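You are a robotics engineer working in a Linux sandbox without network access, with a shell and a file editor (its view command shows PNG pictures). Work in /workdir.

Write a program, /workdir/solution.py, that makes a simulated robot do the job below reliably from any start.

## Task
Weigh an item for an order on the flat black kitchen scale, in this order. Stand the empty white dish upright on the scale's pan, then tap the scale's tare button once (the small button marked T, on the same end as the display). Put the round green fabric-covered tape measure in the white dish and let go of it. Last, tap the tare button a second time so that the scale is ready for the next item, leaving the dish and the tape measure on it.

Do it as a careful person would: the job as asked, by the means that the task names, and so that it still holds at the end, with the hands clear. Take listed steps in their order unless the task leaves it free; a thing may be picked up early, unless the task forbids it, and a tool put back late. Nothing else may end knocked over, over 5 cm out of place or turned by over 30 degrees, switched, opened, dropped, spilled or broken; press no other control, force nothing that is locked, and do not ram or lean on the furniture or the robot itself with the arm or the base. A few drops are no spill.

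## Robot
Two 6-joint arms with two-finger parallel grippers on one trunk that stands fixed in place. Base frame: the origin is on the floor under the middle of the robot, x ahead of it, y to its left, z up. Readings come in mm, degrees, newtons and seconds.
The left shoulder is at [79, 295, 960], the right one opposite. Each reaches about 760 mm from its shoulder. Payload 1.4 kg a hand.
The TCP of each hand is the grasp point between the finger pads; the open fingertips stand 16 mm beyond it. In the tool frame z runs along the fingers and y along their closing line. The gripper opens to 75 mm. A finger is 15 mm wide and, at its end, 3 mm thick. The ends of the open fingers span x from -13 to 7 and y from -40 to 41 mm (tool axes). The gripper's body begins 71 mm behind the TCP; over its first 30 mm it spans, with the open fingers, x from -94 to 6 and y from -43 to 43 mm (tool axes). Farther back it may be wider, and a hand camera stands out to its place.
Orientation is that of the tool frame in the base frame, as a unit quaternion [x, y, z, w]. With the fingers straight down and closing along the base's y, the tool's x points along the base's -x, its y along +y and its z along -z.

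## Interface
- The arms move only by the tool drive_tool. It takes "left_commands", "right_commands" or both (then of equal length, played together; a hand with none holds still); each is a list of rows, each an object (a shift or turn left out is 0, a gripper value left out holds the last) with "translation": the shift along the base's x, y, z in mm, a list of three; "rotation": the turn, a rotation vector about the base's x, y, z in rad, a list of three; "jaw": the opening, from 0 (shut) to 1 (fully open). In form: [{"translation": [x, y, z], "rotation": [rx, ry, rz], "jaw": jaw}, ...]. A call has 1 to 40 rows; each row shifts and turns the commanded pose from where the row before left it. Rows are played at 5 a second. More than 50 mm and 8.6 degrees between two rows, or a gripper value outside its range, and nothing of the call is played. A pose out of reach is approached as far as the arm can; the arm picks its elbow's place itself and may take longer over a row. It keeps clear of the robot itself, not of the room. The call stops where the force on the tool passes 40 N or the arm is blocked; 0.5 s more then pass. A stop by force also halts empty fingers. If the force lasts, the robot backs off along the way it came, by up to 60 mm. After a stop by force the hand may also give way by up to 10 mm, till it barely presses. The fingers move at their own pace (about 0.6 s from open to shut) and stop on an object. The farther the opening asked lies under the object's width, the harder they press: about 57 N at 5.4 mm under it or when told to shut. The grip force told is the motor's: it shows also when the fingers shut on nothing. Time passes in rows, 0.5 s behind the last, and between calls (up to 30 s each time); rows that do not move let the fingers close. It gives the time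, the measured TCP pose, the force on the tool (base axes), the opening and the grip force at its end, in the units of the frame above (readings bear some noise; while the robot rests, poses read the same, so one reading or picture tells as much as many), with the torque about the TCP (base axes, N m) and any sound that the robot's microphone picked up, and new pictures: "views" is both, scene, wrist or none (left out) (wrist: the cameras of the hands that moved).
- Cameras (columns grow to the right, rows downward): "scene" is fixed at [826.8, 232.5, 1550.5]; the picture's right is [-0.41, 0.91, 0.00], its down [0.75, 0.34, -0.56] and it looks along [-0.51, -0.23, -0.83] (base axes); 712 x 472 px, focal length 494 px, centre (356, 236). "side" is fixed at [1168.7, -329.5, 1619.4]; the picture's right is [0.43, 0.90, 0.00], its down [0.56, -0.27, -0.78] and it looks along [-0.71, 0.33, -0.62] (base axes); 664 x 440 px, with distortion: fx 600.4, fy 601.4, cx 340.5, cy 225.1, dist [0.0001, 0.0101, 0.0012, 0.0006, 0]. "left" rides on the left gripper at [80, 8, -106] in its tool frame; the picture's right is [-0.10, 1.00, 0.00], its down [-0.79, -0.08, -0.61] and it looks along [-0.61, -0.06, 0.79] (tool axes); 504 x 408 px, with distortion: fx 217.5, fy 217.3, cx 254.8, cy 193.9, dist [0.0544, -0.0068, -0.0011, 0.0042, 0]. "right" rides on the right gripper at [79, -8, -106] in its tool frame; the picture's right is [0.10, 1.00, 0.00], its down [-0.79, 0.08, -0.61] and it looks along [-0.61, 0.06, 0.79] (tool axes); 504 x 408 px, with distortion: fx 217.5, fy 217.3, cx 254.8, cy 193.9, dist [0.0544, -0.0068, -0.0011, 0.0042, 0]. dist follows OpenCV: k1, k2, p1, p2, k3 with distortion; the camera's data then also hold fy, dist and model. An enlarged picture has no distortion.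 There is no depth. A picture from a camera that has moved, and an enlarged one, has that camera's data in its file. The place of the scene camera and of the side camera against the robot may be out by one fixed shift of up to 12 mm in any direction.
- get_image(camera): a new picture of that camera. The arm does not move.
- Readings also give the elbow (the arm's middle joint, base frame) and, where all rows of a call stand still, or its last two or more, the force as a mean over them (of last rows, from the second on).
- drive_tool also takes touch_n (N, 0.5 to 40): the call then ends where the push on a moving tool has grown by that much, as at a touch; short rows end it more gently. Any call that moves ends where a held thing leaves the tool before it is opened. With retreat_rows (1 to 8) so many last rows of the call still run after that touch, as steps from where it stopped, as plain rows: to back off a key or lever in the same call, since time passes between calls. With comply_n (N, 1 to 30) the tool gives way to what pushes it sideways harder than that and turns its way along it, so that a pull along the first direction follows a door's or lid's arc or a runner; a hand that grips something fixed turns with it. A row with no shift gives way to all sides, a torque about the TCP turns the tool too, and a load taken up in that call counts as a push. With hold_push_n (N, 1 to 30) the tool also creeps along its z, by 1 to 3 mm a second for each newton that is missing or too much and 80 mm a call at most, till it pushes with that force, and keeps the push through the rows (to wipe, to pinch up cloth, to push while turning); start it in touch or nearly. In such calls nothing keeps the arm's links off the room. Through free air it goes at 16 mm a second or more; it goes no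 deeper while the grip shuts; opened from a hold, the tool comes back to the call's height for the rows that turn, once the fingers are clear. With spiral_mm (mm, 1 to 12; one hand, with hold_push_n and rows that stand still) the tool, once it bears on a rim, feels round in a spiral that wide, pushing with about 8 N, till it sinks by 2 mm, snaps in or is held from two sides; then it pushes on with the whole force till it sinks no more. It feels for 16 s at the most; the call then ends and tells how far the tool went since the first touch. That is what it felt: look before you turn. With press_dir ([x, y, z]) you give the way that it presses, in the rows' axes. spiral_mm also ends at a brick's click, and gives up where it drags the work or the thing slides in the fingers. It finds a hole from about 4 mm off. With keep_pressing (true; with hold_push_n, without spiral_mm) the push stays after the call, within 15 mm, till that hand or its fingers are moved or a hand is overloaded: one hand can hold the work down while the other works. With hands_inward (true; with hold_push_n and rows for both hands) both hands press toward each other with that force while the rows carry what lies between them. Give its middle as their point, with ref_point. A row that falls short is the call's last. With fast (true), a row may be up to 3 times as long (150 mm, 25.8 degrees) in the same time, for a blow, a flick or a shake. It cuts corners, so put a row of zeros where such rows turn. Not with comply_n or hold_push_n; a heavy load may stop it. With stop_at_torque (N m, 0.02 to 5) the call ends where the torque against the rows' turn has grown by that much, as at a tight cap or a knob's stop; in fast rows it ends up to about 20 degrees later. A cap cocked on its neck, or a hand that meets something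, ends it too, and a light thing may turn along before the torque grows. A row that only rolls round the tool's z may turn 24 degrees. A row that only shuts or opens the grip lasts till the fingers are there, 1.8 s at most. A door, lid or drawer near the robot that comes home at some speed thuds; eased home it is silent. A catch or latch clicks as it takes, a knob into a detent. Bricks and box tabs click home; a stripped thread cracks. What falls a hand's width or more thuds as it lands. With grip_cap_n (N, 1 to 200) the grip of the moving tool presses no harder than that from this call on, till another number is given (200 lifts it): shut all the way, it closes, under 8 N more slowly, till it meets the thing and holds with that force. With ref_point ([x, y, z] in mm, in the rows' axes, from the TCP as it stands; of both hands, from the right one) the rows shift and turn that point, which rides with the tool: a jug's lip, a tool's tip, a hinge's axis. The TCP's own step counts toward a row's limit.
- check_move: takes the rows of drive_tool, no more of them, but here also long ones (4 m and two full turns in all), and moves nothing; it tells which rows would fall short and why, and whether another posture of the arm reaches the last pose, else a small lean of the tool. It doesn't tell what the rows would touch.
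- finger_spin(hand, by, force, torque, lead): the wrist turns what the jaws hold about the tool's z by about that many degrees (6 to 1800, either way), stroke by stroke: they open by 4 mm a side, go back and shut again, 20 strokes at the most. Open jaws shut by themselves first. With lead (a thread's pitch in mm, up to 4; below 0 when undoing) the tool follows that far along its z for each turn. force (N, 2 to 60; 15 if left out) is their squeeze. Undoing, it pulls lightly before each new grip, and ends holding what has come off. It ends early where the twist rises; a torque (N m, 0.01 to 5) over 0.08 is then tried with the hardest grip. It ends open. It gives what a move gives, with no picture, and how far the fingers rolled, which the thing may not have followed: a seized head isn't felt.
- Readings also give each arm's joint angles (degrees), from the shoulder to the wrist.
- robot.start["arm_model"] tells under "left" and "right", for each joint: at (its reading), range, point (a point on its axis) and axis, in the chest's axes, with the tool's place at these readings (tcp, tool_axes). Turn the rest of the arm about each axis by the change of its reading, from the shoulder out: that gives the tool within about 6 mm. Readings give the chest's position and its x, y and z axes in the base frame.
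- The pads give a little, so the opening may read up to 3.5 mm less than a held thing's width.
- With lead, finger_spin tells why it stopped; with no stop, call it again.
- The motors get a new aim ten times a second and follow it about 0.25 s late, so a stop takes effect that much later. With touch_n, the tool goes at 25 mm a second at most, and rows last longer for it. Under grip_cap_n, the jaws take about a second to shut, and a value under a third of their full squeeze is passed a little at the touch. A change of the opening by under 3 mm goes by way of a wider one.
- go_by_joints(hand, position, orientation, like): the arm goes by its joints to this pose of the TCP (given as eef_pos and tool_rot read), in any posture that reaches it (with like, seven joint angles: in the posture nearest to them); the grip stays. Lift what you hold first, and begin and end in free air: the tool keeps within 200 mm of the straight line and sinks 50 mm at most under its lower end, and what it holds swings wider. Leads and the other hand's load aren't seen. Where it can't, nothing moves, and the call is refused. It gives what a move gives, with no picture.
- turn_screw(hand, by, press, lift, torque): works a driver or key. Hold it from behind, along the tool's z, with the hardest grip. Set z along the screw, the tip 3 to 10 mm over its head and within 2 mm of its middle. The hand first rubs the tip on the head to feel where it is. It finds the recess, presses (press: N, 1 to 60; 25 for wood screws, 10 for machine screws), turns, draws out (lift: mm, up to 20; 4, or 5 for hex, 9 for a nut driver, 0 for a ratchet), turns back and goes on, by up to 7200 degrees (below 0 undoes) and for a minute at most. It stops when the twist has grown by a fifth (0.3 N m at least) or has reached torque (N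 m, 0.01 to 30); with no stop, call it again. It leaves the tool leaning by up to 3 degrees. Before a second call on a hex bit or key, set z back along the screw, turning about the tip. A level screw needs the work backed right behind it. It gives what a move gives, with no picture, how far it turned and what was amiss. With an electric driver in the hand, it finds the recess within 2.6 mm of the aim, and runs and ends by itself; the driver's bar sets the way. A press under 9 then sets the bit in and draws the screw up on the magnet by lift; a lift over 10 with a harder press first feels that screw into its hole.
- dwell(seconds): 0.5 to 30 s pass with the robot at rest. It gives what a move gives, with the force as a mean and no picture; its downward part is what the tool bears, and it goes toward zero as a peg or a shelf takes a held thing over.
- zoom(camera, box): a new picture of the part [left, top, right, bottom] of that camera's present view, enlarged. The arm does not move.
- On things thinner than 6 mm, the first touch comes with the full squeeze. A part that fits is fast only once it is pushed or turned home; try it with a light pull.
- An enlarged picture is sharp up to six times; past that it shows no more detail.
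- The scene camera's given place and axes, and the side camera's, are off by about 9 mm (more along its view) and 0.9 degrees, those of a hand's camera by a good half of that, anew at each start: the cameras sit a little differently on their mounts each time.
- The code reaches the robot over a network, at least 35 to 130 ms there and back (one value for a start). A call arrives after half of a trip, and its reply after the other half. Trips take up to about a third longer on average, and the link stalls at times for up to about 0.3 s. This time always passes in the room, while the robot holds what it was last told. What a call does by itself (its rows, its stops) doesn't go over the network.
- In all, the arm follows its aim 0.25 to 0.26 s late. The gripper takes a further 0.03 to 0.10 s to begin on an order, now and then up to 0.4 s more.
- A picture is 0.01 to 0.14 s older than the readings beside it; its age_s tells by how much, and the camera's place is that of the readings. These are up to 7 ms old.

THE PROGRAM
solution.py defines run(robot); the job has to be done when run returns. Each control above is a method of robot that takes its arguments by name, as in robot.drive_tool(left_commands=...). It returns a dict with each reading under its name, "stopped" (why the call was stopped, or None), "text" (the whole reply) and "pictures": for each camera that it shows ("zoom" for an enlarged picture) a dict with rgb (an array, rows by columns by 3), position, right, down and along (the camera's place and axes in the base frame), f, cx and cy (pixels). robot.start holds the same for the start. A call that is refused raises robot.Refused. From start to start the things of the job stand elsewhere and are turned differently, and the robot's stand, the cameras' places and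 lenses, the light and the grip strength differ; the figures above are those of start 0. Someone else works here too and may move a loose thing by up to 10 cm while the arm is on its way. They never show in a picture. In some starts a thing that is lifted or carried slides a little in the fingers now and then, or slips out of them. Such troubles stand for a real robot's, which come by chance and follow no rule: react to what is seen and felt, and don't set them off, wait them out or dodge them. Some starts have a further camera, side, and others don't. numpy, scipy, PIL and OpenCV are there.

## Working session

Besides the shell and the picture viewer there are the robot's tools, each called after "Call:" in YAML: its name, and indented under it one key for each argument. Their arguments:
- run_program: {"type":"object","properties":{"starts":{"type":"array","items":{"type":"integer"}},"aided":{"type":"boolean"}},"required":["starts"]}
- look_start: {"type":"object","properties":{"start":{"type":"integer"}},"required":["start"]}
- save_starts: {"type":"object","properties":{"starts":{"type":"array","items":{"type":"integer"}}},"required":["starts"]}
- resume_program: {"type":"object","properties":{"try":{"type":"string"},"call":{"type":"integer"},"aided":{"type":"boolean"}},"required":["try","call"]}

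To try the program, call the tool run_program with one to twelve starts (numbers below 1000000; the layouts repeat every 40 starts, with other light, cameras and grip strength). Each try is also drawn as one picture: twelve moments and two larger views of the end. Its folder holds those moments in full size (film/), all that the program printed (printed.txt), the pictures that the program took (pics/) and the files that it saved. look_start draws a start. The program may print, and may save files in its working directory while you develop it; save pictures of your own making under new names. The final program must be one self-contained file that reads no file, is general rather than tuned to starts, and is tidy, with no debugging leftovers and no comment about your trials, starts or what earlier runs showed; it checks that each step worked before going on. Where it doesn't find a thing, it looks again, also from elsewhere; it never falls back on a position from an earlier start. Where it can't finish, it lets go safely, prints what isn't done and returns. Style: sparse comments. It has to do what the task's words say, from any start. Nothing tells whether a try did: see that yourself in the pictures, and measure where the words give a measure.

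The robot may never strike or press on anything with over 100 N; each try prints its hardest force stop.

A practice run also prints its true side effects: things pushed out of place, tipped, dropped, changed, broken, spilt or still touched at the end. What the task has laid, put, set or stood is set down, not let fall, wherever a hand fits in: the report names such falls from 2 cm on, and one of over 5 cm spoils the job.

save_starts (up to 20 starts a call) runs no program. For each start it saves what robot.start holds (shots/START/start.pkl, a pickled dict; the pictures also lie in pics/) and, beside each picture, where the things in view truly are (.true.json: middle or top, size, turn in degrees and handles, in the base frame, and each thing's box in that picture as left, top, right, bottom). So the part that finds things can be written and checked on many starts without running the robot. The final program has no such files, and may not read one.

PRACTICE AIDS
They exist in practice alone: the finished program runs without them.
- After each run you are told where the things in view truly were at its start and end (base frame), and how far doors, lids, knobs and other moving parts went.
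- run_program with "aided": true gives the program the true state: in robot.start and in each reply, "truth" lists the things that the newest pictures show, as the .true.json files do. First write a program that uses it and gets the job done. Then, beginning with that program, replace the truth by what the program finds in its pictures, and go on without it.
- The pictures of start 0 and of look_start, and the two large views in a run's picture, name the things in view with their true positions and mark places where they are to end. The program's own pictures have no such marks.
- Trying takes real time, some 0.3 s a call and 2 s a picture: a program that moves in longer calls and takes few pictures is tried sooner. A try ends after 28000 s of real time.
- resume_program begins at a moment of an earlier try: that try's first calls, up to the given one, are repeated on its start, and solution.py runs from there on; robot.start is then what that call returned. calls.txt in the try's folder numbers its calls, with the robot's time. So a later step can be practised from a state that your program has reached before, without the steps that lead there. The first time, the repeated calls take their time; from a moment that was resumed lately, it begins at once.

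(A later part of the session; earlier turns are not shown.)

Call:
run_program:
  starts: [20,21,22,23,24,25,26,27,28,29]

```text
start 20: the program ran to its end; ended at 145 s after 131 calls; force stops 0; side effects: none; picture: runs/019_start20/film.png
truly, at the start (base frame, mm): glazed bead dish middle [277.0, 185.0, 772.0], turned -112.0 degrees; kitchen scale pan top [479.0, -15.0, 778.0], turned -45.0 degrees; kitchen scale tare button middle [445.0, -128.0, 779.0], slid to -0.0 (shut 0.0, open 2.0); fabric covered tape measure middle [614.0, 167.0, 790.0], turned -105.0 degrees; kitchen scale middle [467.0, -28.0, 769.0], turned -45.0 degrees; resin pendant middle [387.0, 324.0, 763.0], turned -15.0 degrees; resin pendant middle [363.0, 366.0, 763.0], turned -40.0 degrees; resin pendant middle [321.0, 390.0, 763.0], turned -65.0 degrees; round nose pliers handle middle [486.0, 304.0, 764.0], turned to -0.0 degrees (shut 0.0, open 13.0); small glue tube middle [559.0, 157.0, 771.0], turned -4.0 degrees; glue tube cap middle [557.0, 120.0, 770.0], turned -4.0 degrees; long beading needle middle [593.0, 117.0, 827.0], turned -107.0 degrees; long beading needle middle [596.0, 118.0, 827.0], turned -108.0 degrees; round nose pliers middle [510.0, 316.0, 764.0], turned -37.0 degrees; tool drawer middle [296.0, 254.0, 641.0], slid to 0.0 (shut 0.0, open 320.0); glue tube cap middle [573.0, 128.0, 770.0], turned -3.0 degrees
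truly, at the end (base frame, mm): glazed bead dish middle [482.0, -12.0, 790.0], turned -157.0 degrees; kitchen scale pan top [479.0, -15.0, 778.0], turned -45.0 degrees; kitchen scale tare button middle [445.0, -128.0, 779.0], slid to -0.0 (shut 0.0, open 2.0); fabric covered tape measure middle [481.0, -12.0, 796.0], turned -136.0 degrees; resin pendant middle [387.0, 324.0, 763.0], turned -15.0 degrees; resin pendant middle [363.0, 366.0, 763.0], turned -40.0 degrees; resin pendant middle [321.0, 390.0, 763.0], turned -65.0 degrees; round nose pliers handle middle [486.0, 304.0, 764.0], turned to -0.0 degrees (shut 0.0, open 13.0); spinner switch middle [507.0, 400.0, 802.0], turned to -20.0 degrees (shut -20.0, open 20.0); round nose pliers middle [510.0, 316.0, 764.0], turned -37.0 degrees; silver bangle middle [276.0, 467.0, 763.0], turned -45.0 degrees; clear spinner bowl middle [558.0, 446.0, 822.0], turned -45.0 degrees; brass ring middle [208.0, 484.0, 762.0], turned -45.0 degrees; spinner turntable middle [558.0, 446.0, 801.0], turned to 0.0 degrees (shut 0.0, open 360.0); electric bead spinner middle [549.0, 436.0, 778.0], turned -45.0 degrees; curing lamp start button middle [473.0, 551.0, 827.0], slid to -0.0 (shut 0.0, open 2.0)
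truly, parts that move: kitchen scale tare button slides from 0 (shut) to 2 (open) mm: -0 at the start, -0 to -0 on the way, -0 at the end; round nose pliers handle turns from 0 (shut) to 13 (open) degrees: -0 at the start, -0 to -0 on the way, -0 at the end; tool drawer slides from 0 (shut) to 320 (open) mm: 0 at the start, 0 to 0 on the way, 0 at the end; spinner switch turns from -20 (shut) to 20 (open) degrees: -20 at the start, -20 to -20 on the way, -20 at the end; spinner turntable turns from 0 (shut) to 360 (open) degrees: 0 at the start, 0 to 0 on the way, 0 at the end; curing lamp start button slides from 0 (shut) to 2 (open) mm: -0 at the start, -0 to -0 on the way, -0 at the end; tape measure rewind button slides from 0 (shut) to 1 (open) mm: -0 at the start, -0 to -0 on the way, -0 at the end; tape measure pull tab slides from 0 (shut) to 1500 (open) mm: 0 at the start, 0 to 0 on the way, 0 at the end
Done.

start 21: the program ran to its end; ended at 167 s after 149 calls; force stops 0; side effects: none; picture: runs/019_start21/film.png
truly, at the start (base frame, mm): glazed bead dish middle [411.0, 120.0, 772.0], turned 155.0 degrees; kitchen scale pan top [479.0, -86.0, 778.0], turned -45.0 degrees; kitchen scale tare button middle [445.0, -199.0, 779.0], slid to -0.0 (shut 0.0, open 2.0); fabric covered tape measure middle [614.0, 97.0, 790.0], turned -105.0 degrees; resin pendant middle [387.0, 254.0, 763.0], turned -15.0 degrees; resin pendant middle [363.0, 295.0, 763.0], turned -40.0 degrees; resin pendant middle [321.0, 320.0, 763.0], turned -65.0 degrees; round nose pliers handle middle [486.0, 233.0, 764.0], turned to -0.0 degrees (shut 0.0, open 13.0); round nose pliers middle [510.0, 245.0, 764.0], turned -37.0 degrees; spinner switch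 middle [507.0, 330.0, 802.0], turned to -20.0 degrees (shut -20.0, open 20.0); silver bangle middle [276.0, 396.0, 763.0], turned -45.0 degrees; kitchen scale middle [467.0, -99.0, 769.0], turned -45.0 degrees; tool drawer middle [296.0, 183.0, 641.0], slid to 0.0 (shut 0.0, open 320.0); small glue tube middle [559.0, 87.0, 771.0], turned -4.0 degrees; brass ring middle [208.0, 414.0, 762.0], turned -45.0 degrees; long beading needle middle [591.0, 46.0, 826.0], turned -108.0 degrees
truly, at the end (base frame, mm): glazed bead dish middle [484.0, -87.0, 790.0], turned 152.0 degrees; kitchen scale pan top [479.0, -86.0, 778.0], turned -45.0 degrees; kitchen scale tare button middle [445.0, -199.0, 779.0], slid to -0.0 (shut 0.0, open 2.0); fabric covered tape measure middle [484.0, -87.0, 796.0], turned -145.0 degrees; resin pendant middle [363.0, 295.0, 763.0], turned -40.0 degrees; resin pendant middle [321.0, 320.0, 763.0], turned -65.0 degrees; resin pendant middle [387.0, 254.0, 763.0], turned -15.0 degrees; spinner switch middle [507.0, 330.0, 802.0], turned to -20.0 degrees (shut -20.0, open 20.0); silver bangle middle [276.0, 396.0, 763.0], turned -45.0 degrees; round nose pliers handle middle [486.0, 233.0, 764.0], turned to -0.0 degrees (shut 0.0, open 13.0); round nose pliers middle [510.0, 245.0, 764.0], turned -37.0 degrees; curing lamp start button middle [473.0, 480.0, 827.0], slid to -0.0 (shut 0.0, open 2.0); clear spinner bowl middle [558.0, 375.0, 822.0], turned -45.0 degrees; spinner turntable middle [558.0, 375.0, 801.0], turned to 0.0 degrees (shut 0.0, open 360.0); brass ring middle [208.0, 414.0, 762.0], turned -45.0 degrees; electric bead spinner middle [549.0, 365.0, 778.0], turned -45.0 degrees
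truly, parts that move: kitchen scale tare button slides from 0 (shut) to 2 (open) mm: -0 at the start, -0 to -0 on the way, -0 at the end; round nose pliers handle turns from 0 (shut) to 13 (open) degrees: -0 at the start, -0 to -0 on the way, -0 at the end; spinner switch turns from -20 (shut) to 20 (open) degrees: -20 at the start, -20 to -20 on the way, -20 at the end; tool drawer slides from 0 (shut) to 320 (open) mm: 0 at the start, 0 to 0 on the way, 0 at the end; curing lamp start button slides from 0 (shut) to 2 (open) mm: -0 at the start, -0 to -0 on the way, -0 at the end; spinner turntable turns from 0 (shut) to 360 (open) degrees: 0 at the start, 0 to 0 on the way, 0 at the end; tape measure rewind button slides from 0 (shut) to 1 (open) mm: -0 at the start, -0 to -0 on the way, -0 at the end; tape measure pull tab slides from 0 (shut) to 1500 (open) mm: 0 at the start, 0 to 0 on the way, -0 at the end
Done.

start 22: the program ran to its end; ended at 136 s after 133 calls; force stops 0; side effects: none; picture: runs/019_start22/film.png
truly, at the start (base frame, mm): glazed bead dish middle [230.0, 75.0, 772.0], turned 53.0 degrees; kitchen scale pan top [479.0, -15.0, 778.0], turned -45.0 degrees; kitchen scale tare button middle [445.0, -128.0, 779.0], slid to -0.0 (shut 0.0, open 2.0); fabric covered tape measure middle [614.0, 167.0, 790.0], turned -105.0 degrees; resin pendant middle [387.0, 324.0, 763.0], turned -15.0 degrees; kitchen scale middle [467.0, -28.0, 769.0], turned -45.0 degrees; resin pendant middle [363.0, 366.0, 763.0], turned -40.0 degrees; resin pendant middle [321.0, 390.0, 763.0], turned -65.0 degrees; round nose pliers handle middle [486.0, 304.0, 764.0], turned to -0.0 degrees (shut 0.0, open 13.0); round nose pliers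 middle [510.0, 316.0, 764.0], turned -37.0 degrees; long beading needle middle [591.0, 117.0, 826.0], turned -108.0 degrees; long beading needle middle [592.0, 118.0, 826.0], turned -108.0 degrees; long beading needle middle [593.0, 117.0, 827.0], turned -107.0 degrees; small glue tube middle [559.0, 157.0, 771.0], turned -4.0 degrees; long beading needle middle [596.0, 118.0, 827.0], turned -108.0 degrees; glue tube cap middle [557.0, 120.0, 770.0], turned -4.0 degrees
truly, at the end (base frame, mm): glazed bead dish middle [481.0, -14.0, 790.0], turned 5.0 degrees; kitchen scale pan top [479.0, -15.0, 778.0], turned -45.0 degrees; kitchen scale tare button middle [445.0, -128.0, 779.0], slid to -0.0 (shut 0.0, open 2.0); fabric covered tape measure middle [480.0, -14.0, 796.0], turned -142.0 degrees; resin pendant middle [387.0, 324.0, 763.0], turned -15.0 degrees; resin pendant middle [363.0, 366.0, 763.0], turned -40.0 degrees; resin pendant middle [321.0, 390.0, 763.0], turned -65.0 degrees; round nose pliers handle middle [486.0, 304.0, 764.0], turned to -0.0 degrees (shut 0.0, open 13.0); spinner switch middle [507.0, 400.0, 802.0], turned to -20.0 degrees (shut -20.0, open 20.0); round nose pliers middle [510.0, 316.0, 764.0], turned -37.0 degrees; silver bangle middle [276.0, 467.0, 763.0], turned -45.0 degrees; clear spinner bowl middle [558.0, 446.0, 822.0], turned -45.0 degrees; brass ring middle [208.0, 484.0, 762.0], turned -45.0 degrees; spinner turntable middle [558.0, 446.0, 801.0], turned to 0.0 degrees (shut 0.0, open 360.0); electric bead spinner middle [549.0, 436.0, 778.0], turned -45.0 degrees; curing lamp start button middle [473.0, 551.0, 827.0], slid to -0.0 (shut 0.0, open 2.0)
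truly, parts that move: kitchen scale tare button slides from 0 (shut) to 2 (open) mm: -0 at the start, -0 to -0 on the way, -0 at the end; round nose pliers handle turns from 0 (shut) to 13 (open) degrees: -0 at the start, -0 to -0 on the way, -0 at the end; spinner switch turns from -20 (shut) to 20 (open) degrees: -20 at the start, -20 to -20 on the way, -20 at the end; spinner turntable turns from 0 (shut) to 360 (open) degrees: 0 at the start, 0 to 0 on the way, 0 at the end; curing lamp start button slides from 0 (shut) to 2 (open) mm: -0 at the start, -0 to -0 on the way, -0 at the end; tool drawer slides from 0 (shut) to 320 (open) mm: 0 at the start, 0 to 0 on the way, 0 at the end; tape measure rewind button slides from 0 (shut) to 1 (open) mm: -0 at the start, -0 to -0 on the way, -0 at the end; tape measure pull tab slides from 0 (shut) to 1500 (open) mm: 0 at the start, 0 to 0 on the way, 0 at the end
Done.

start 23: the program ran to its end; ended at 140 s after 134 calls; force stops 0; side effects: none; picture: runs/019_start23/film.png
truly, at the start (base frame, mm): glazed bead dish middle [272.0, 172.0, 772.0], turned -37.0 degrees; kitchen scale pan top [515.0, 20.0, 778.0], turned -45.0 degrees; kitchen scale tare button middle [480.0, -92.0, 779.0], slid to -0.0 (shut 0.0, open 2.0); fabric covered tape measure middle [649.0, 203.0, 790.0], turned -105.0 degrees; resin pendant middle [422.0, 360.0, 763.0], turned -15.0 degrees; resin pendant middle [398.0, 402.0, 763.0], turned -40.0 degrees; resin pendant middle [356.0, 426.0, 763.0], turned -65.0 degrees; kitchen scale middle [502.0, 7.0, 769.0], turned -45.0 degrees; round nose pliers handle middle [521.0, 339.0, 764.0], turned to -0.0 degrees (shut 0.0, open 13.0); silver bangle middle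 [311.0, 502.0, 763.0], turned -45.0 degrees; round nose pliers middle [545.0, 351.0, 764.0], turned -37.0 degrees; tool drawer middle [331.0, 289.0, 641.0], slid to 0.0 (shut 0.0, open 320.0); spinner switch middle [543.0, 436.0, 802.0], turned to -20.0 degrees (shut -20.0, open 20.0); brass ring middle [244.0, 520.0, 762.0], turned -45.0 degrees; small glue tube middle [594.0, 193.0, 771.0], turned -4.0 degrees; glue tube cap middle [592.0, 155.0, 770.0], turned -4.0 degrees
truly, at the end (base frame, mm): glazed bead dish middle [515.0, 18.0, 790.0], turned -10.0 degrees; kitchen scale pan top [515.0, 20.0, 778.0], turned -45.0 degrees; kitchen scale tare button middle [480.0, -92.0, 779.0], slid to -0.0 (shut 0.0, open 2.0); fabric covered tape measure middle [514.0, 19.0, 796.0], turned -142.0 degrees; resin pendant middle [422.0, 360.0, 763.0], turned -15.0 degrees; resin pendant middle [398.0, 402.0, 763.0], turned -40.0 degrees; resin pendant middle [356.0, 426.0, 763.0], turned -65.0 degrees; round nose pliers handle middle [521.0, 339.0, 764.0], turned to -0.0 degrees (shut 0.0, open 13.0); silver bangle middle [311.0, 502.0, 763.0], turned -45.0 degrees; round nose pliers middle [545.0, 351.0, 764.0], turned -37.0 degrees; spinner switch middle [543.0, 436.0, 802.0], turned to -20.0 degrees (shut -20.0, open 20.0); brass ring middle [244.0, 520.0, 762.0], turned -45.0 degrees; tool drawer middle [331.0, 289.0, 641.0], slid to 0.0 (shut 0.0, open 320.0); small glue tube middle [594.0, 193.0, 771.0], turned -4.0 degrees; clear spinner bowl middle [594.0, 481.0, 822.0], turned -45.0 degrees; small glue tube middle [610.0, 201.0, 769.0], turned -3.0 degrees
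truly, parts that move: kitchen scale tare button slides from 0 (shut) to 2 (open) mm: -0 at the start, -0 to -0 on the way, -0 at the end; round nose pliers handle turns from 0 (shut) to 13 (open) degrees: -0 at the start, -0 to -0 on the way, -0 at the end; tool drawer slides from 0 (shut) to 320 (open) mm: 0 at the start, 0 to 0 on the way, 0 at the end; spinner switch turns from -20 (shut) to 20 (open) degrees: -20 at the start, -20 to -20 on the way, -20 at the end; tape measure rewind button slides from 0 (shut) to 1 (open) mm: -0 at the start, -0 to -0 on the way, -0 at the end; tape measure pull tab slides from 0 (shut) to 1500 (open) mm: 0 at the start, 0 to 0 on the way, 0 at the end
Done.

start 24: the program ran to its end; ended at 207 s after 188 calls; force stops 0; side effects: none; picture: runs/019_start24/film.png
truly, at the start (base frame, mm): glazed bead dish middle [380.0, 143.0, 772.0], turned 26.0 degrees; kitchen scale pan top [515.0, -51.0, 778.0], turned -45.0 degrees; kitchen scale tare button middle [480.0, -163.0, 779.0], slid to -0.0 (shut 0.0, open 2.0); fabric covered tape measure middle [649.0, 132.0, 790.0], turned -105.0 degrees; resin pendant middle [422.0, 289.0, 763.0], turned -15.0 degrees; resin pendant middle [398.0, 331.0, 763.0], turned -40.0 degrees; resin pendant middle [357.0, 355.0, 763.0], turned -65.0 degrees; round nose pliers handle middle [521.0, 268.0, 764.0], turned to -0.0 degrees (shut 0.0, open 13.0); tool drawer middle [331.0, 218.0, 641.0], slid to 0.0 (shut 0.0, open 320.0); silver bangle middle [311.0, 431.0, 763.0], turned -45.0 degrees; round nose pliers middle [546.0, 280.0, 764.0], turned -37.0 degrees; kitchen scale middle [502.0, -64.0, 769.0], turned -45.0 degrees; brass ring middle [244.0,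 449.0, 762.0], turned -45.0 degrees; spinner switch middle [543.0, 365.0, 802.0], turned to -20.0 degrees (shut -20.0, open 20.0); small glue tube middle [594.0, 122.0, 771.0], turned -4.0 degrees; glue tube cap middle [592.0, 84.0, 770.0], turned -4.0 degrees
truly, at the end (base frame, mm): glazed bead dish middle [517.0, -50.0, 790.0], turned 20.0 degrees; kitchen scale pan top [515.0, -51.0, 778.0], turned -45.0 degrees; kitchen scale tare button middle [480.0, -163.0, 779.0], slid to -0.0 (shut 0.0, open 2.0); fabric covered tape measure middle [517.0, -50.0, 796.0], turned -139.0 degrees; resin pendant middle [357.0, 355.0, 763.0], turned -65.0 degrees; resin pendant middle [398.0, 331.0, 763.0], turned -40.0 degrees; resin pendant middle [422.0, 289.0, 763.0], turned -15.0 degrees; silver bangle middle [311.0, 431.0, 763.0], turned -45.0 degrees; brass ring middle [244.0, 449.0, 762.0], turned -45.0 degrees; spinner switch middle [543.0, 365.0, 802.0], turned to -20.0 degrees (shut -20.0, open 20.0); round nose pliers handle middle [521.0, 268.0, 764.0], turned to -0.0 degrees (shut 0.0, open 13.0); round nose pliers middle [546.0, 280.0, 764.0], turned -37.0 degrees; clear spinner bowl middle [594.0, 410.0, 822.0], turned -45.0 degrees; spinner turntable middle [594.0, 410.0, 801.0], turned to 0.0 degrees (shut 0.0, open 360.0); electric bead spinner middle [584.0, 401.0, 778.0], turned -45.0 degrees; tape measure rewind button middle [514.0, -51.0, 808.0], slid to -0.0 (shut 0.0, open 1.0)
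truly, parts that move: kitchen scale tare button slides from 0 (shut) to 2 (open) mm: -0 at the start, -0 to -0 on the way, -0 at the end; round nose pliers handle turns from 0 (shut) to 13 (open) degrees: -0 at the start, -0 to -0 on the way, -0 at the end; tool drawer slides from 0 (shut) to 320 (open) mm: 0 at the start, 0 to 0 on the way, 0 at the end; spinner switch turns from -20 (shut) to 20 (open) degrees: -20 at the start, -20 to -20 on the way, -20 at the end; curing lamp start button slides from 0 (shut) to 2 (open) mm: -0 at the start, -0 to -0 on the way, -0 at the end; spinner turntable turns from 0 (shut) to 360 (open) degrees: 0 at the start, 0 to 0 on the way, 0 at the end; tape measure rewind button slides from 0 (shut) to 1 (open) mm: -0 at the start, -0 to -0 on the way, -0 at the end; tape measure pull tab slides from 0 (shut) to 1500 (open) mm: 0 at the start, 0 to 0 on the way, 0 at the end
Trouble: the dish has left the pan
Done.

start 25: the program ran to its end; ended at 176 s after 160 calls; force stops 0; side effects: none; picture: runs/019_start25/film.png
truly, at the start (base frame, mm): glazed bead dish middle [393.0, 205.0, 772.0], turned -40.0 degrees; kitchen scale pan top [550.0, -16.0, 778.0], turned -45.0 degrees; kitchen scale tare button middle [515.0, -128.0, 779.0], slid to -0.0 (shut 0.0, open 2.0); fabric covered tape measure middle [685.0, 167.0, 790.0], turned -105.0 degrees; resin pendant middle [458.0, 324.0, 763.0], turned -15.0 degrees; resin pendant middle [433.0, 366.0, 763.0], turned -40.0 degrees; resin pendant middle [392.0, 390.0, 763.0], turned -65.0 degrees; kitchen scale middle [537.0, -28.0, 769.0], turned -45.0 degrees; tool drawer middle [367.0, 254.0, 641.0], slid to 0.0 (shut 0.0, open 320.0); round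 nose pliers handle middle [557.0, 303.0, 764.0], turned to -0.0 degrees (shut 0.0, open 13.0); silver bangle middle [346.0, 467.0, 763.0], turned -45.0 degrees; brass ring middle [279.0, 484.0, 762.0], turned -45.0 degrees; round nose pliers middle [581.0, 316.0, 764.0], turned -37.0 degrees; small glue tube middle [630.0, 157.0, 771.0], turned -4.0 degrees; glue tube cap middle [627.0, 120.0, 770.0], turned -4.0 degrees; long beading needle middle [664.0, 117.0, 827.0], turned -107.0 degrees
truly, at the end (base frame, mm): glazed bead dish middle [549.0, -14.0, 790.0], turned -58.0 degrees; kitchen scale pan top [550.0, -16.0, 778.0], turned -45.0 degrees; kitchen scale tare button middle [515.0, -128.0, 779.0], slid to -0.0 (shut 0.0, open 2.0); fabric covered tape measure middle [548.0, -15.0, 796.0], turned -149.0 degrees; resin pendant middle [392.0, 390.0, 763.0], turned -65.0 degrees; resin pendant middle [433.0, 366.0, 763.0], turned -40.0 degrees; resin pendant middle [458.0, 324.0, 763.0], turned -15.0 degrees; silver bangle middle [346.0, 467.0, 763.0], turned -45.0 degrees; brass ring middle [279.0, 484.0, 762.0], turned -45.0 degrees; round nose pliers handle middle [557.0, 303.0, 764.0], turned to -0.0 degrees (shut 0.0, open 13.0); spinner switch middle [578.0, 400.0, 802.0], turned to -20.0 degrees (shut -20.0, open 20.0); round nose pliers middle [581.0, 316.0, 764.0], turned -37.0 degrees; measuring jug middle [226.0, 587.0, 832.0], turned 140.0 degrees; tool drawer middle [367.0, 254.0, 641.0], slid to 0.0 (shut 0.0, open 320.0); curing lamp start button middle [544.0, 551.0, 827.0], slid to -0.0 (shut 0.0, open 2.0); clear spinner bowl middle [629.0, 445.0, 822.0], turned -45.0 degrees
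truly, parts that move: kitchen scale tare button slides from 0 (shut) to 2 (open) mm: -0 at the start, -0 to -0 on the way, -0 at the end; tool drawer slides from 0 (shut) to 320 (open) mm: 0 at the start, 0 to 0 on the way, 0 at the end; round nose pliers handle turns from 0 (shut) to 13 (open) degrees: -0 at the start, -0 to -0 on the way, -0 at the end; spinner switch turns from -20 (shut) to 20 (open) degrees: -20 at the start, -20 to -20 on the way, -20 at the end; curing lamp start button slides from 0 (shut) to 2 (open) mm: -0 at the start, -0 to -0 on the way, -0 at the end; tape measure rewind button slides from 0 (shut) to 1 (open) mm: -0 at the start, -0 to -0 on the way, -0 at the end; tape measure pull tab slides from 0 (shut) to 1500 (open) mm: 0 at the start, 0 to 0 on the way, 0 at the end
Trouble: the dish is not where it was
Done.

start 26: the program ran to its end; ended at 141 s after 130 calls; force stops 0; side effects: none; picture: runs/019_start26/film.png
truly, at the start (base frame, mm): glazed bead dish middle [392.0, 25.0, 772.0], turned 137.0 degrees; kitchen scale pan top [479.0, -86.0, 778.0], turned -45.0 degrees; kitchen scale tare button middle [445.0, -199.0, 779.0], slid to -0.0 (shut 0.0, open 2.0); fabric covered tape measure middle [614.0, 97.0, 790.0], turned -105.0 degrees; resin pendant middle [387.0, 254.0, 763.0], turned -15.0 degrees; kitchen scale middle [467.0, -99.0, 769.0], turned -45.0 degrees; resin pendant middle [363.0, 295.0, 763.0], turned -40.0 degrees; resin pendant middle [321.0, 320.0, 763.0], turned -65.0 degrees; round nose pliers handle middle [486.0, 233.0, 764.0], turned to -0.0 degrees (shut 0.0, open 13.0); round nose pliers middle [510.0, 245.0, 764.0], turned -37.0 degrees; small glue tube middle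 [559.0, 87.0, 771.0], turned -4.0 degrees; long beading needle middle [591.0, 46.0, 826.0], turned -108.0 degrees; long beading needle middle [592.0, 47.0, 826.0], turned -108.0 degrees; long beading needle middle [593.0, 47.0, 827.0], turned -107.0 degrees; glue tube cap middle [557.0, 49.0, 770.0], turned -4.0 degrees; long beading needle middle [596.0, 48.0, 827.0], turned -108.0 degrees
truly, at the end (base frame, mm): glazed bead dish middle [481.0, -85.0, 790.0], turned 136.0 degrees; kitchen scale pan top [479.0, -86.0, 778.0], turned -45.0 degrees; kitchen scale tare button middle [445.0, -199.0, 779.0], slid to -0.0 (shut 0.0, open 2.0); fabric covered tape measure middle [480.0, -85.0, 796.0], turned -144.0 degrees; resin pendant middle [363.0, 295.0, 763.0], turned -40.0 degrees; resin pendant middle [321.0, 320.0, 763.0], turned -65.0 degrees; resin pendant middle [387.0, 254.0, 763.0], turned -15.0 degrees; silver bangle middle [276.0, 396.0, 763.0], turned -45.0 degrees; spinner switch middle [507.0, 330.0, 802.0], turned to -20.0 degrees (shut -20.0, open 20.0); curing lamp start button middle [473.0, 480.0, 827.0], slid to -0.0 (shut 0.0, open 2.0); round nose pliers handle middle [486.0, 233.0, 764.0], turned to -0.0 degrees (shut 0.0, open 13.0); round nose pliers middle [510.0, 245.0, 764.0], turned -37.0 degrees; brass ring middle [208.0, 414.0, 762.0], turned -45.0 degrees; clear spinner bowl middle [558.0, 375.0, 822.0], turned -45.0 degrees; spinner turntable middle [558.0, 375.0, 801.0], turned to 0.0 degrees (shut 0.0, open 360.0); electric bead spinner middle [549.0, 365.0, 778.0], turned -45.0 degrees
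truly, parts that move: kitchen scale tare button slides from 0 (shut) to 2 (open) mm: -0 at the start, -0 to -0 on the way, -0 at the end; round nose pliers handle turns from 0 (shut) to 13 (open) degrees: -0 at the start, -0 to -0 on the way, -0 at the end; spinner switch turns from -20 (shut) to 20 (open) degrees: -20 at the start, -20 to -20 on the way, -20 at the end; curing lamp start button slides from 0 (shut) to 2 (open) mm: -0 at the start, -0 to -0 on the way, -0 at the end; spinner turntable turns from 0 (shut) to 360 (open) degrees: 0 at the start, 0 to 0 on the way, 0 at the end; tool drawer slides from 0 (shut) to 320 (open) mm: 0 at the start, 0 to 0 on the way, 0 at the end; tape measure rewind button slides from 0 (shut) to 1 (open) mm: -0 at the start, -0 to -0 on the way, -0 at the end; tape measure pull tab slides from 0 (shut) to 1500 (open) mm: 0 at the start, 0 to 0.1 on the way, 0.1 at the end
Done.

start 27: the program ran to its end; ended at 171 s after 173 calls; force stops 0; side effects: none; picture: runs/019_start27/film.png
truly, at the start (base frame, mm): glazed bead dish middle [266.0, 107.0, 772.0], turned 80.0 degrees; kitchen scale pan top [515.0, -51.0, 778.0], turned -45.0 degrees; kitchen scale tare button middle [480.0, -163.0, 779.0], slid to -0.0 (shut 0.0, open 2.0); fabric covered tape measure middle [649.0, 132.0, 790.0], turned -105.0 degrees; resin pendant middle [422.0, 289.0, 763.0], turned -15.0 degrees; resin pendant middle [398.0, 331.0, 763.0], turned -40.0 degrees; resin pendant middle [357.0, 355.0, 763.0], turned -65.0 degrees; round nose pliers handle middle [521.0, 268.0, 764.0], turned to -0.0 degrees (shut 0.0, open 13.0); tool drawer middle [331.0, 218.0, 641.0], slid to 0.0 (shut 0.0, open 320.0);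 silver bangle middle [311.0, 431.0, 763.0], turned -45.0 degrees; round nose pliers middle [546.0, 280.0, 764.0], turned -37.0 degrees; kitchen scale middle [502.0, -64.0, 769.0], turned -45.0 degrees; brass ring middle [244.0, 449.0, 762.0], turned -45.0 degrees; small glue tube middle [594.0, 122.0, 771.0], turned -4.0 degrees; spinner switch middle [543.0, 365.0, 802.0], turned to -20.0 degrees (shut -20.0, open 20.0); glue tube cap middle [592.0, 84.0, 770.0], turned -4.0 degrees
truly, at the end (base frame, mm): glazed bead dish middle [516.0, -51.0, 790.0], turned 63.0 degrees; kitchen scale pan top [515.0, -51.0, 778.0], turned -45.0 degrees; kitchen scale tare button middle [480.0, -163.0, 779.0], slid to -0.0 (shut 0.0, open 2.0); fabric covered tape measure middle [515.0, -49.0, 796.0], turned -137.0 degrees; resin pendant middle [357.0, 355.0, 763.0], turned -65.0 degrees; resin pendant middle [398.0, 331.0, 763.0], turned -40.0 degrees; resin pendant middle [422.0, 289.0, 763.0], turned -15.0 degrees; silver bangle middle [311.0, 431.0, 763.0], turned -45.0 degrees; brass ring middle [244.0, 449.0, 762.0], turned -45.0 degrees; spinner switch middle [543.0, 365.0, 802.0], turned to -20.0 degrees (shut -20.0, open 20.0); round nose pliers handle middle [521.0, 268.0, 764.0], turned to -0.0 degrees (shut 0.0, open 13.0); round nose pliers middle [546.0, 280.0, 764.0], turned -37.0 degrees; curing lamp start button middle [508.0, 515.0, 827.0], slid to -0.0 (shut 0.0, open 2.0); measuring jug middle [191.0, 552.0, 832.0], turned 140.0 degrees; clear spinner bowl middle [594.0, 410.0, 822.0], turned -45.0 degrees; spinner turntable middle [594.0, 410.0, 801.0], turned to 0.0 degrees (shut 0.0, open 360.0)
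truly, parts that move: kitchen scale tare button slides from 0 (shut) to 2 (open) mm: -0 at the start, -0 to -0 on the way, -0 at the end; round nose pliers handle turns from 0 (shut) to 13 (open) degrees: -0 at the start, -0 to -0 on the way, -0 at the end; tool drawer slides from 0 (shut) to 320 (open) mm: 0 at the start, 0 to 0 on the way, 0 at the end; spinner switch turns from -20 (shut) to 20 (open) degrees: -20 at the start, -20 to -20 on the way, -20 at the end; curing lamp start button slides from 0 (shut) to 2 (open) mm: -0 at the start, -0 to -0 on the way, -0 at the end; spinner turntable turns from 0 (shut) to 360 (open) degrees: 0 at the start, 0 to 0 on the way, 0 at the end; tape measure rewind button slides from 0 (shut) to 1 (open) mm: -0 at the start, -0 to -0 on the way, -0 at the end; tape measure pull tab slides from 0 (shut) to 1500 (open) mm: 0 at the start, 0 to 0.1 on the way, 0 at the end
Trouble: the dish is not where it was
Done.

start 28: the program ran to its end; ended at 129 s after 128 calls; force stops 0; side effects: none; picture: runs/019_start28/film.png
truly, at the start (base frame, mm): glazed bead dish middle [296.0, 124.0, 772.0], turned 99.0 degrees; kitchen scale pan top [515.0, -51.0, 778.0], turned -45.0 degrees; kitchen scale tare button middle [480.0, -163.0, 779.0], slid to -0.0 (shut 0.0, open 2.0); fabric covered tape measure middle [649.0, 132.0, 790.0], turned -105.0 degrees; kitchen scale middle [502.0, -64.0, 769.0], turned -45.0 degrees; resin pendant middle [422.0, 289.0, 763.0], turned -15.0 degrees; resin pendant middle [398.0, 331.0, 763.0], turned -40.0 degrees; resin pendant middle [357.0, 355.0, 763.0], turned -65.0 degrees; round nose pliers handle middle [521.0, 268.0, 764.0], turned to -0.0 degrees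 (shut 0.0, open 13.0); round nose pliers middle [546.0, 280.0, 764.0], turned -37.0 degrees; silver bangle middle [311.0, 431.0, 763.0], turned -45.0 degrees; tool drawer middle [331.0, 218.0, 641.0], slid to 0.0 (shut 0.0, open 320.0); small glue tube middle [594.0, 122.0, 771.0], turned -4.0 degrees; spinner switch middle [543.0, 365.0, 802.0], turned to -20.0 degrees (shut -20.0, open 20.0); long beading needle middle [631.0, 83.0, 827.0], turned -108.0 degrees; glue tube cap middle [592.0, 84.0, 770.0], turned -4.0 degrees
truly, at the end (base frame, mm): glazed bead dish middle [516.0, -51.0, 790.0], turned 96.0 degrees; kitchen scale pan top [515.0, -51.0, 778.0], turned -45.0 degrees; kitchen scale tare button middle [480.0, -163.0, 779.0], slid to -0.0 (shut 0.0, open 2.0); fabric covered tape measure middle [515.0, -50.0, 796.0], turned -138.0 degrees; resin pendant middle [357.0, 355.0, 763.0], turned -65.0 degrees; resin pendant middle [398.0, 331.0, 763.0], turned -40.0 degrees; resin pendant middle [422.0, 289.0, 763.0], turned -15.0 degrees; silver bangle middle [311.0, 431.0, 763.0], turned -45.0 degrees; spinner switch middle [543.0, 365.0, 802.0], turned to -20.0 degrees (shut -20.0, open 20.0); round nose pliers handle middle [521.0, 268.0, 764.0], turned to -0.0 degrees (shut 0.0, open 13.0); brass ring middle [244.0, 449.0, 762.0], turned -45.0 degrees; round nose pliers middle [546.0, 280.0, 764.0], turned -37.0 degrees; curing lamp start button middle [508.0, 515.0, 827.0], slid to -0.0 (shut 0.0, open 2.0); clear spinner bowl middle [594.0, 410.0, 822.0], turned -45.0 degrees; measuring jug middle [191.0, 552.0, 832.0], turned 140.0 degrees; spinner turntable middle [594.0, 410.0, 801.0], turned to 0.0 degrees (shut 0.0, open 360.0)
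truly, parts that move: kitchen scale tare button slides from 0 (shut) to 2 (open) mm: -0 at the start, -0 to -0 on the way, -0 at the end; round nose pliers handle turns from 0 (shut) to 13 (open) degrees: -0 at the start, -0 to -0 on the way, -0 at the end; tool drawer slides from 0 (shut) to 320 (open) mm: 0 at the start, 0 to 0 on the way, 0 at the end; spinner switch turns from -20 (shut) to 20 (open) degrees: -20 at the start, -20 to -20 on the way, -20 at the end; curing lamp start button slides from 0 (shut) to 2 (open) mm: -0 at the start, -0 to -0 on the way, -0 at the end; spinner turntable turns from 0 (shut) to 360 (open) degrees: 0 at the start, 0 to 0 on the way, 0 at the end; tape measure rewind button slides from 0 (shut) to 1 (open) mm: -0 at the start, -0 to -0 on the way, -0 at the end; tape measure pull tab slides from 0 (shut) to 1500 (open) mm: 0 at the start, 0 to 0.2 on the way, 0.2 at the end
Done.

start 29: the program ran to its end; ended at 142 s after 136 calls; force stops 0; side effects: none; picture: runs/019_start29/film.png
truly, at the start (base frame, mm): glazed bead dish middle [303.0, 74.0, 772.0], turned 143.0 degrees; kitchen scale pan top [550.0, -15.0, 778.0], turned -45.0 degrees; kitchen scale tare button middle [516.0, -128.0, 779.0], slid to -0.0 (shut 0.0, open 2.0); fabric covered tape measure middle [685.0, 167.0, 790.0], turned -105.0 degrees; resin pendant middle [458.0, 324.0, 763.0], turned -15.0 degrees; resin pendant middle [433.0, 366.0, 763.0], turned -40.0 degrees; kitchen scale middle [537.0, -28.0, 769.0], turned -45.0 degrees; resin pendant middle [392.0, 390.0, 763.0], turned -65.0 degrees; tool drawer middle [367.0, 254.0, 641.0], slid to 0.0 (shut 0.0, open 320.0); round nose pliers handle middle [557.0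, 304.0, 764.0], turned to -0.0 degrees (shut 0.0, open 13.0); silver bangle middle [346.0, 467.0, 763.0], turned -45.0 degrees; round nose pliers middle [581.0, 316.0, 764.0], turned -37.0 degrees; glue tube cap middle [627.0, 120.0, 770.0], turned -4.0 degrees; small glue tube middle [630.0, 158.0, 771.0], turned -4.0 degrees; long beading needle middle [662.0, 117.0, 826.0], turned -108.0 degrees; long beading needle middle [664.0, 117.0, 827.0], turned -107.0 degrees
truly, at the end (base frame, mm): glazed bead dish middle [551.0, -14.0, 790.0], turned 115.0 degrees; kitchen scale pan top [550.0, -15.0, 778.0], turned -45.0 degrees; kitchen scale tare button middle [516.0, -128.0, 779.0], slid to -0.0 (shut 0.0, open 2.0); fabric covered tape measure middle [551.0, -15.0, 796.0], turned -143.0 degrees; resin pendant middle [392.0, 390.0, 763.0], turned -65.0 degrees; resin pendant middle [433.0, 366.0, 763.0], turned -40.0 degrees; resin pendant middle [458.0, 324.0, 763.0], turned -15.0 degrees; silver bangle middle [346.0, 467.0, 763.0], turned -45.0 degrees; brass ring middle [279.0, 484.0, 762.0], turned -45.0 degrees; round nose pliers handle middle [557.0, 304.0, 764.0], turned to -0.0 degrees (shut 0.0, open 13.0); spinner switch middle [578.0, 401.0, 802.0], turned to -20.0 degrees (shut -20.0, open 20.0); round nose pliers middle [581.0, 316.0, 764.0], turned -37.0 degrees; tool drawer middle [367.0, 254.0, 641.0], slid to 0.0 (shut 0.0, open 320.0); measuring jug middle [226.0, 587.0, 832.0], turned 140.0 degrees; curing lamp start button middle [544.0, 551.0, 827.0], slid to -0.0 (shut 0.0, open 2.0); clear spinner bowl middle [629.0, 446.0, 822.0], turned -45.0 degrees
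truly, parts that move: kitchen scale tare button slides from 0 (shut) to 2 (open) mm: -0 at the start, -0 to -0 on the way, -0 at the end; tool drawer slides from 0 (shut) to 320 (open) mm: 0 at the start, 0 to 0 on the way, 0 at the end; round nose pliers handle turns from 0 (shut) to 13 (open) degrees: -0 at the start, -0 to -0 on the way, -0 at the end; spinner switch turns from -20 (shut) to 20 (open) degrees: -20 at the start, -20 to -20 on the way, -20 at the end; curing lamp start button slides from 0 (shut) to 2 (open) mm: -0 at the start, -0 to -0 on the way, -0 at the end; tape measure rewind button slides from 0 (shut) to 1 (open) mm: -0 at the start, -0 to -0 on the way, -0 at the end; tape measure pull tab slides from 0 (shut) to 1500 (open) mm: 0 at the start, 0 to 0 on the way, 0 at the end
Done.
```

```bash
cd /workdir/runs; for d in 019*; do echo $d: $(cat $d/printed.txt | cut -c1-200); done
```

```text
019_start20: Done.
019_start21: Done.
019_start22: Done.
019_start23: Done.
019_start24: Trouble: the dish has left the pan Done.
019_start25: Trouble: the dish is not where it was Done.
019_start26: Done.
019_start27: Trouble: the dish is not where it was Done.
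019_start28: Done.
019_start29: Done.
```

```bash
cd /workdir/dev; cat > disp.py <<'E'
import glob,json,sys
from PIL import Image,ImageDraw
runs=sorted(glob.glob('/workdir/runs/'+sys.argv[1])); W,H=130,90
sheet=Image.new('RGB',(W*10,H*((len(runs)+1)//2)))
for i,d in enumerate(runs):
    fs=[]
    for f in sorted(glob.glob(d+'/pics/*zoom.json')):
        j=json.load(open(f))
        if j['position'][2]<935 and j['position'][1]<-90 and j['f']>900: fs.append(f)
    print(d[-7:],[f[-13:-10] for f in fs])
    for k,f in enumerate(fs[:5]):
        im=Image.open(f[:-4]+'png').rotate(180).resize((W,H)); ImageDraw.Draw(im).text((2,2),d[-2:]+' '+f[-13:-10],fill='yellow')
        sheet.paste(im,((i%2*5+k)*W,i//2*H))
sheet.save('/workdir/tmp/displays.png')
E
python3 disp.py '019*'
python3 - <<'E'
from PIL import Image
s=Image.new('RGB',(1280,1800))
for i,n in enumerate((24,25,27)): s.paste(Image.open(f'/workdir/runs/019_start{n}/film.png').crop((0,0,1280,600)),(0,600*i))
s.save('/workdir/tmp/retries.png')
E
```

```text
start20 ['063', '068', '140', '145']
start21 ['075', '080', '161', '165']
start22 ['069', '074', '143', '147']
start23 ['071', '076', '145', '149']
start24 ['069', '134', '138', '205', '209']
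start25 ['087', '092', '173', '177']
start26 ['063', '068', '141', '146']
start27 ['105', '110', '187', '191']
start28 ['063', '068', '137', '141']
start29 ['062', '067', '147', '151']
```

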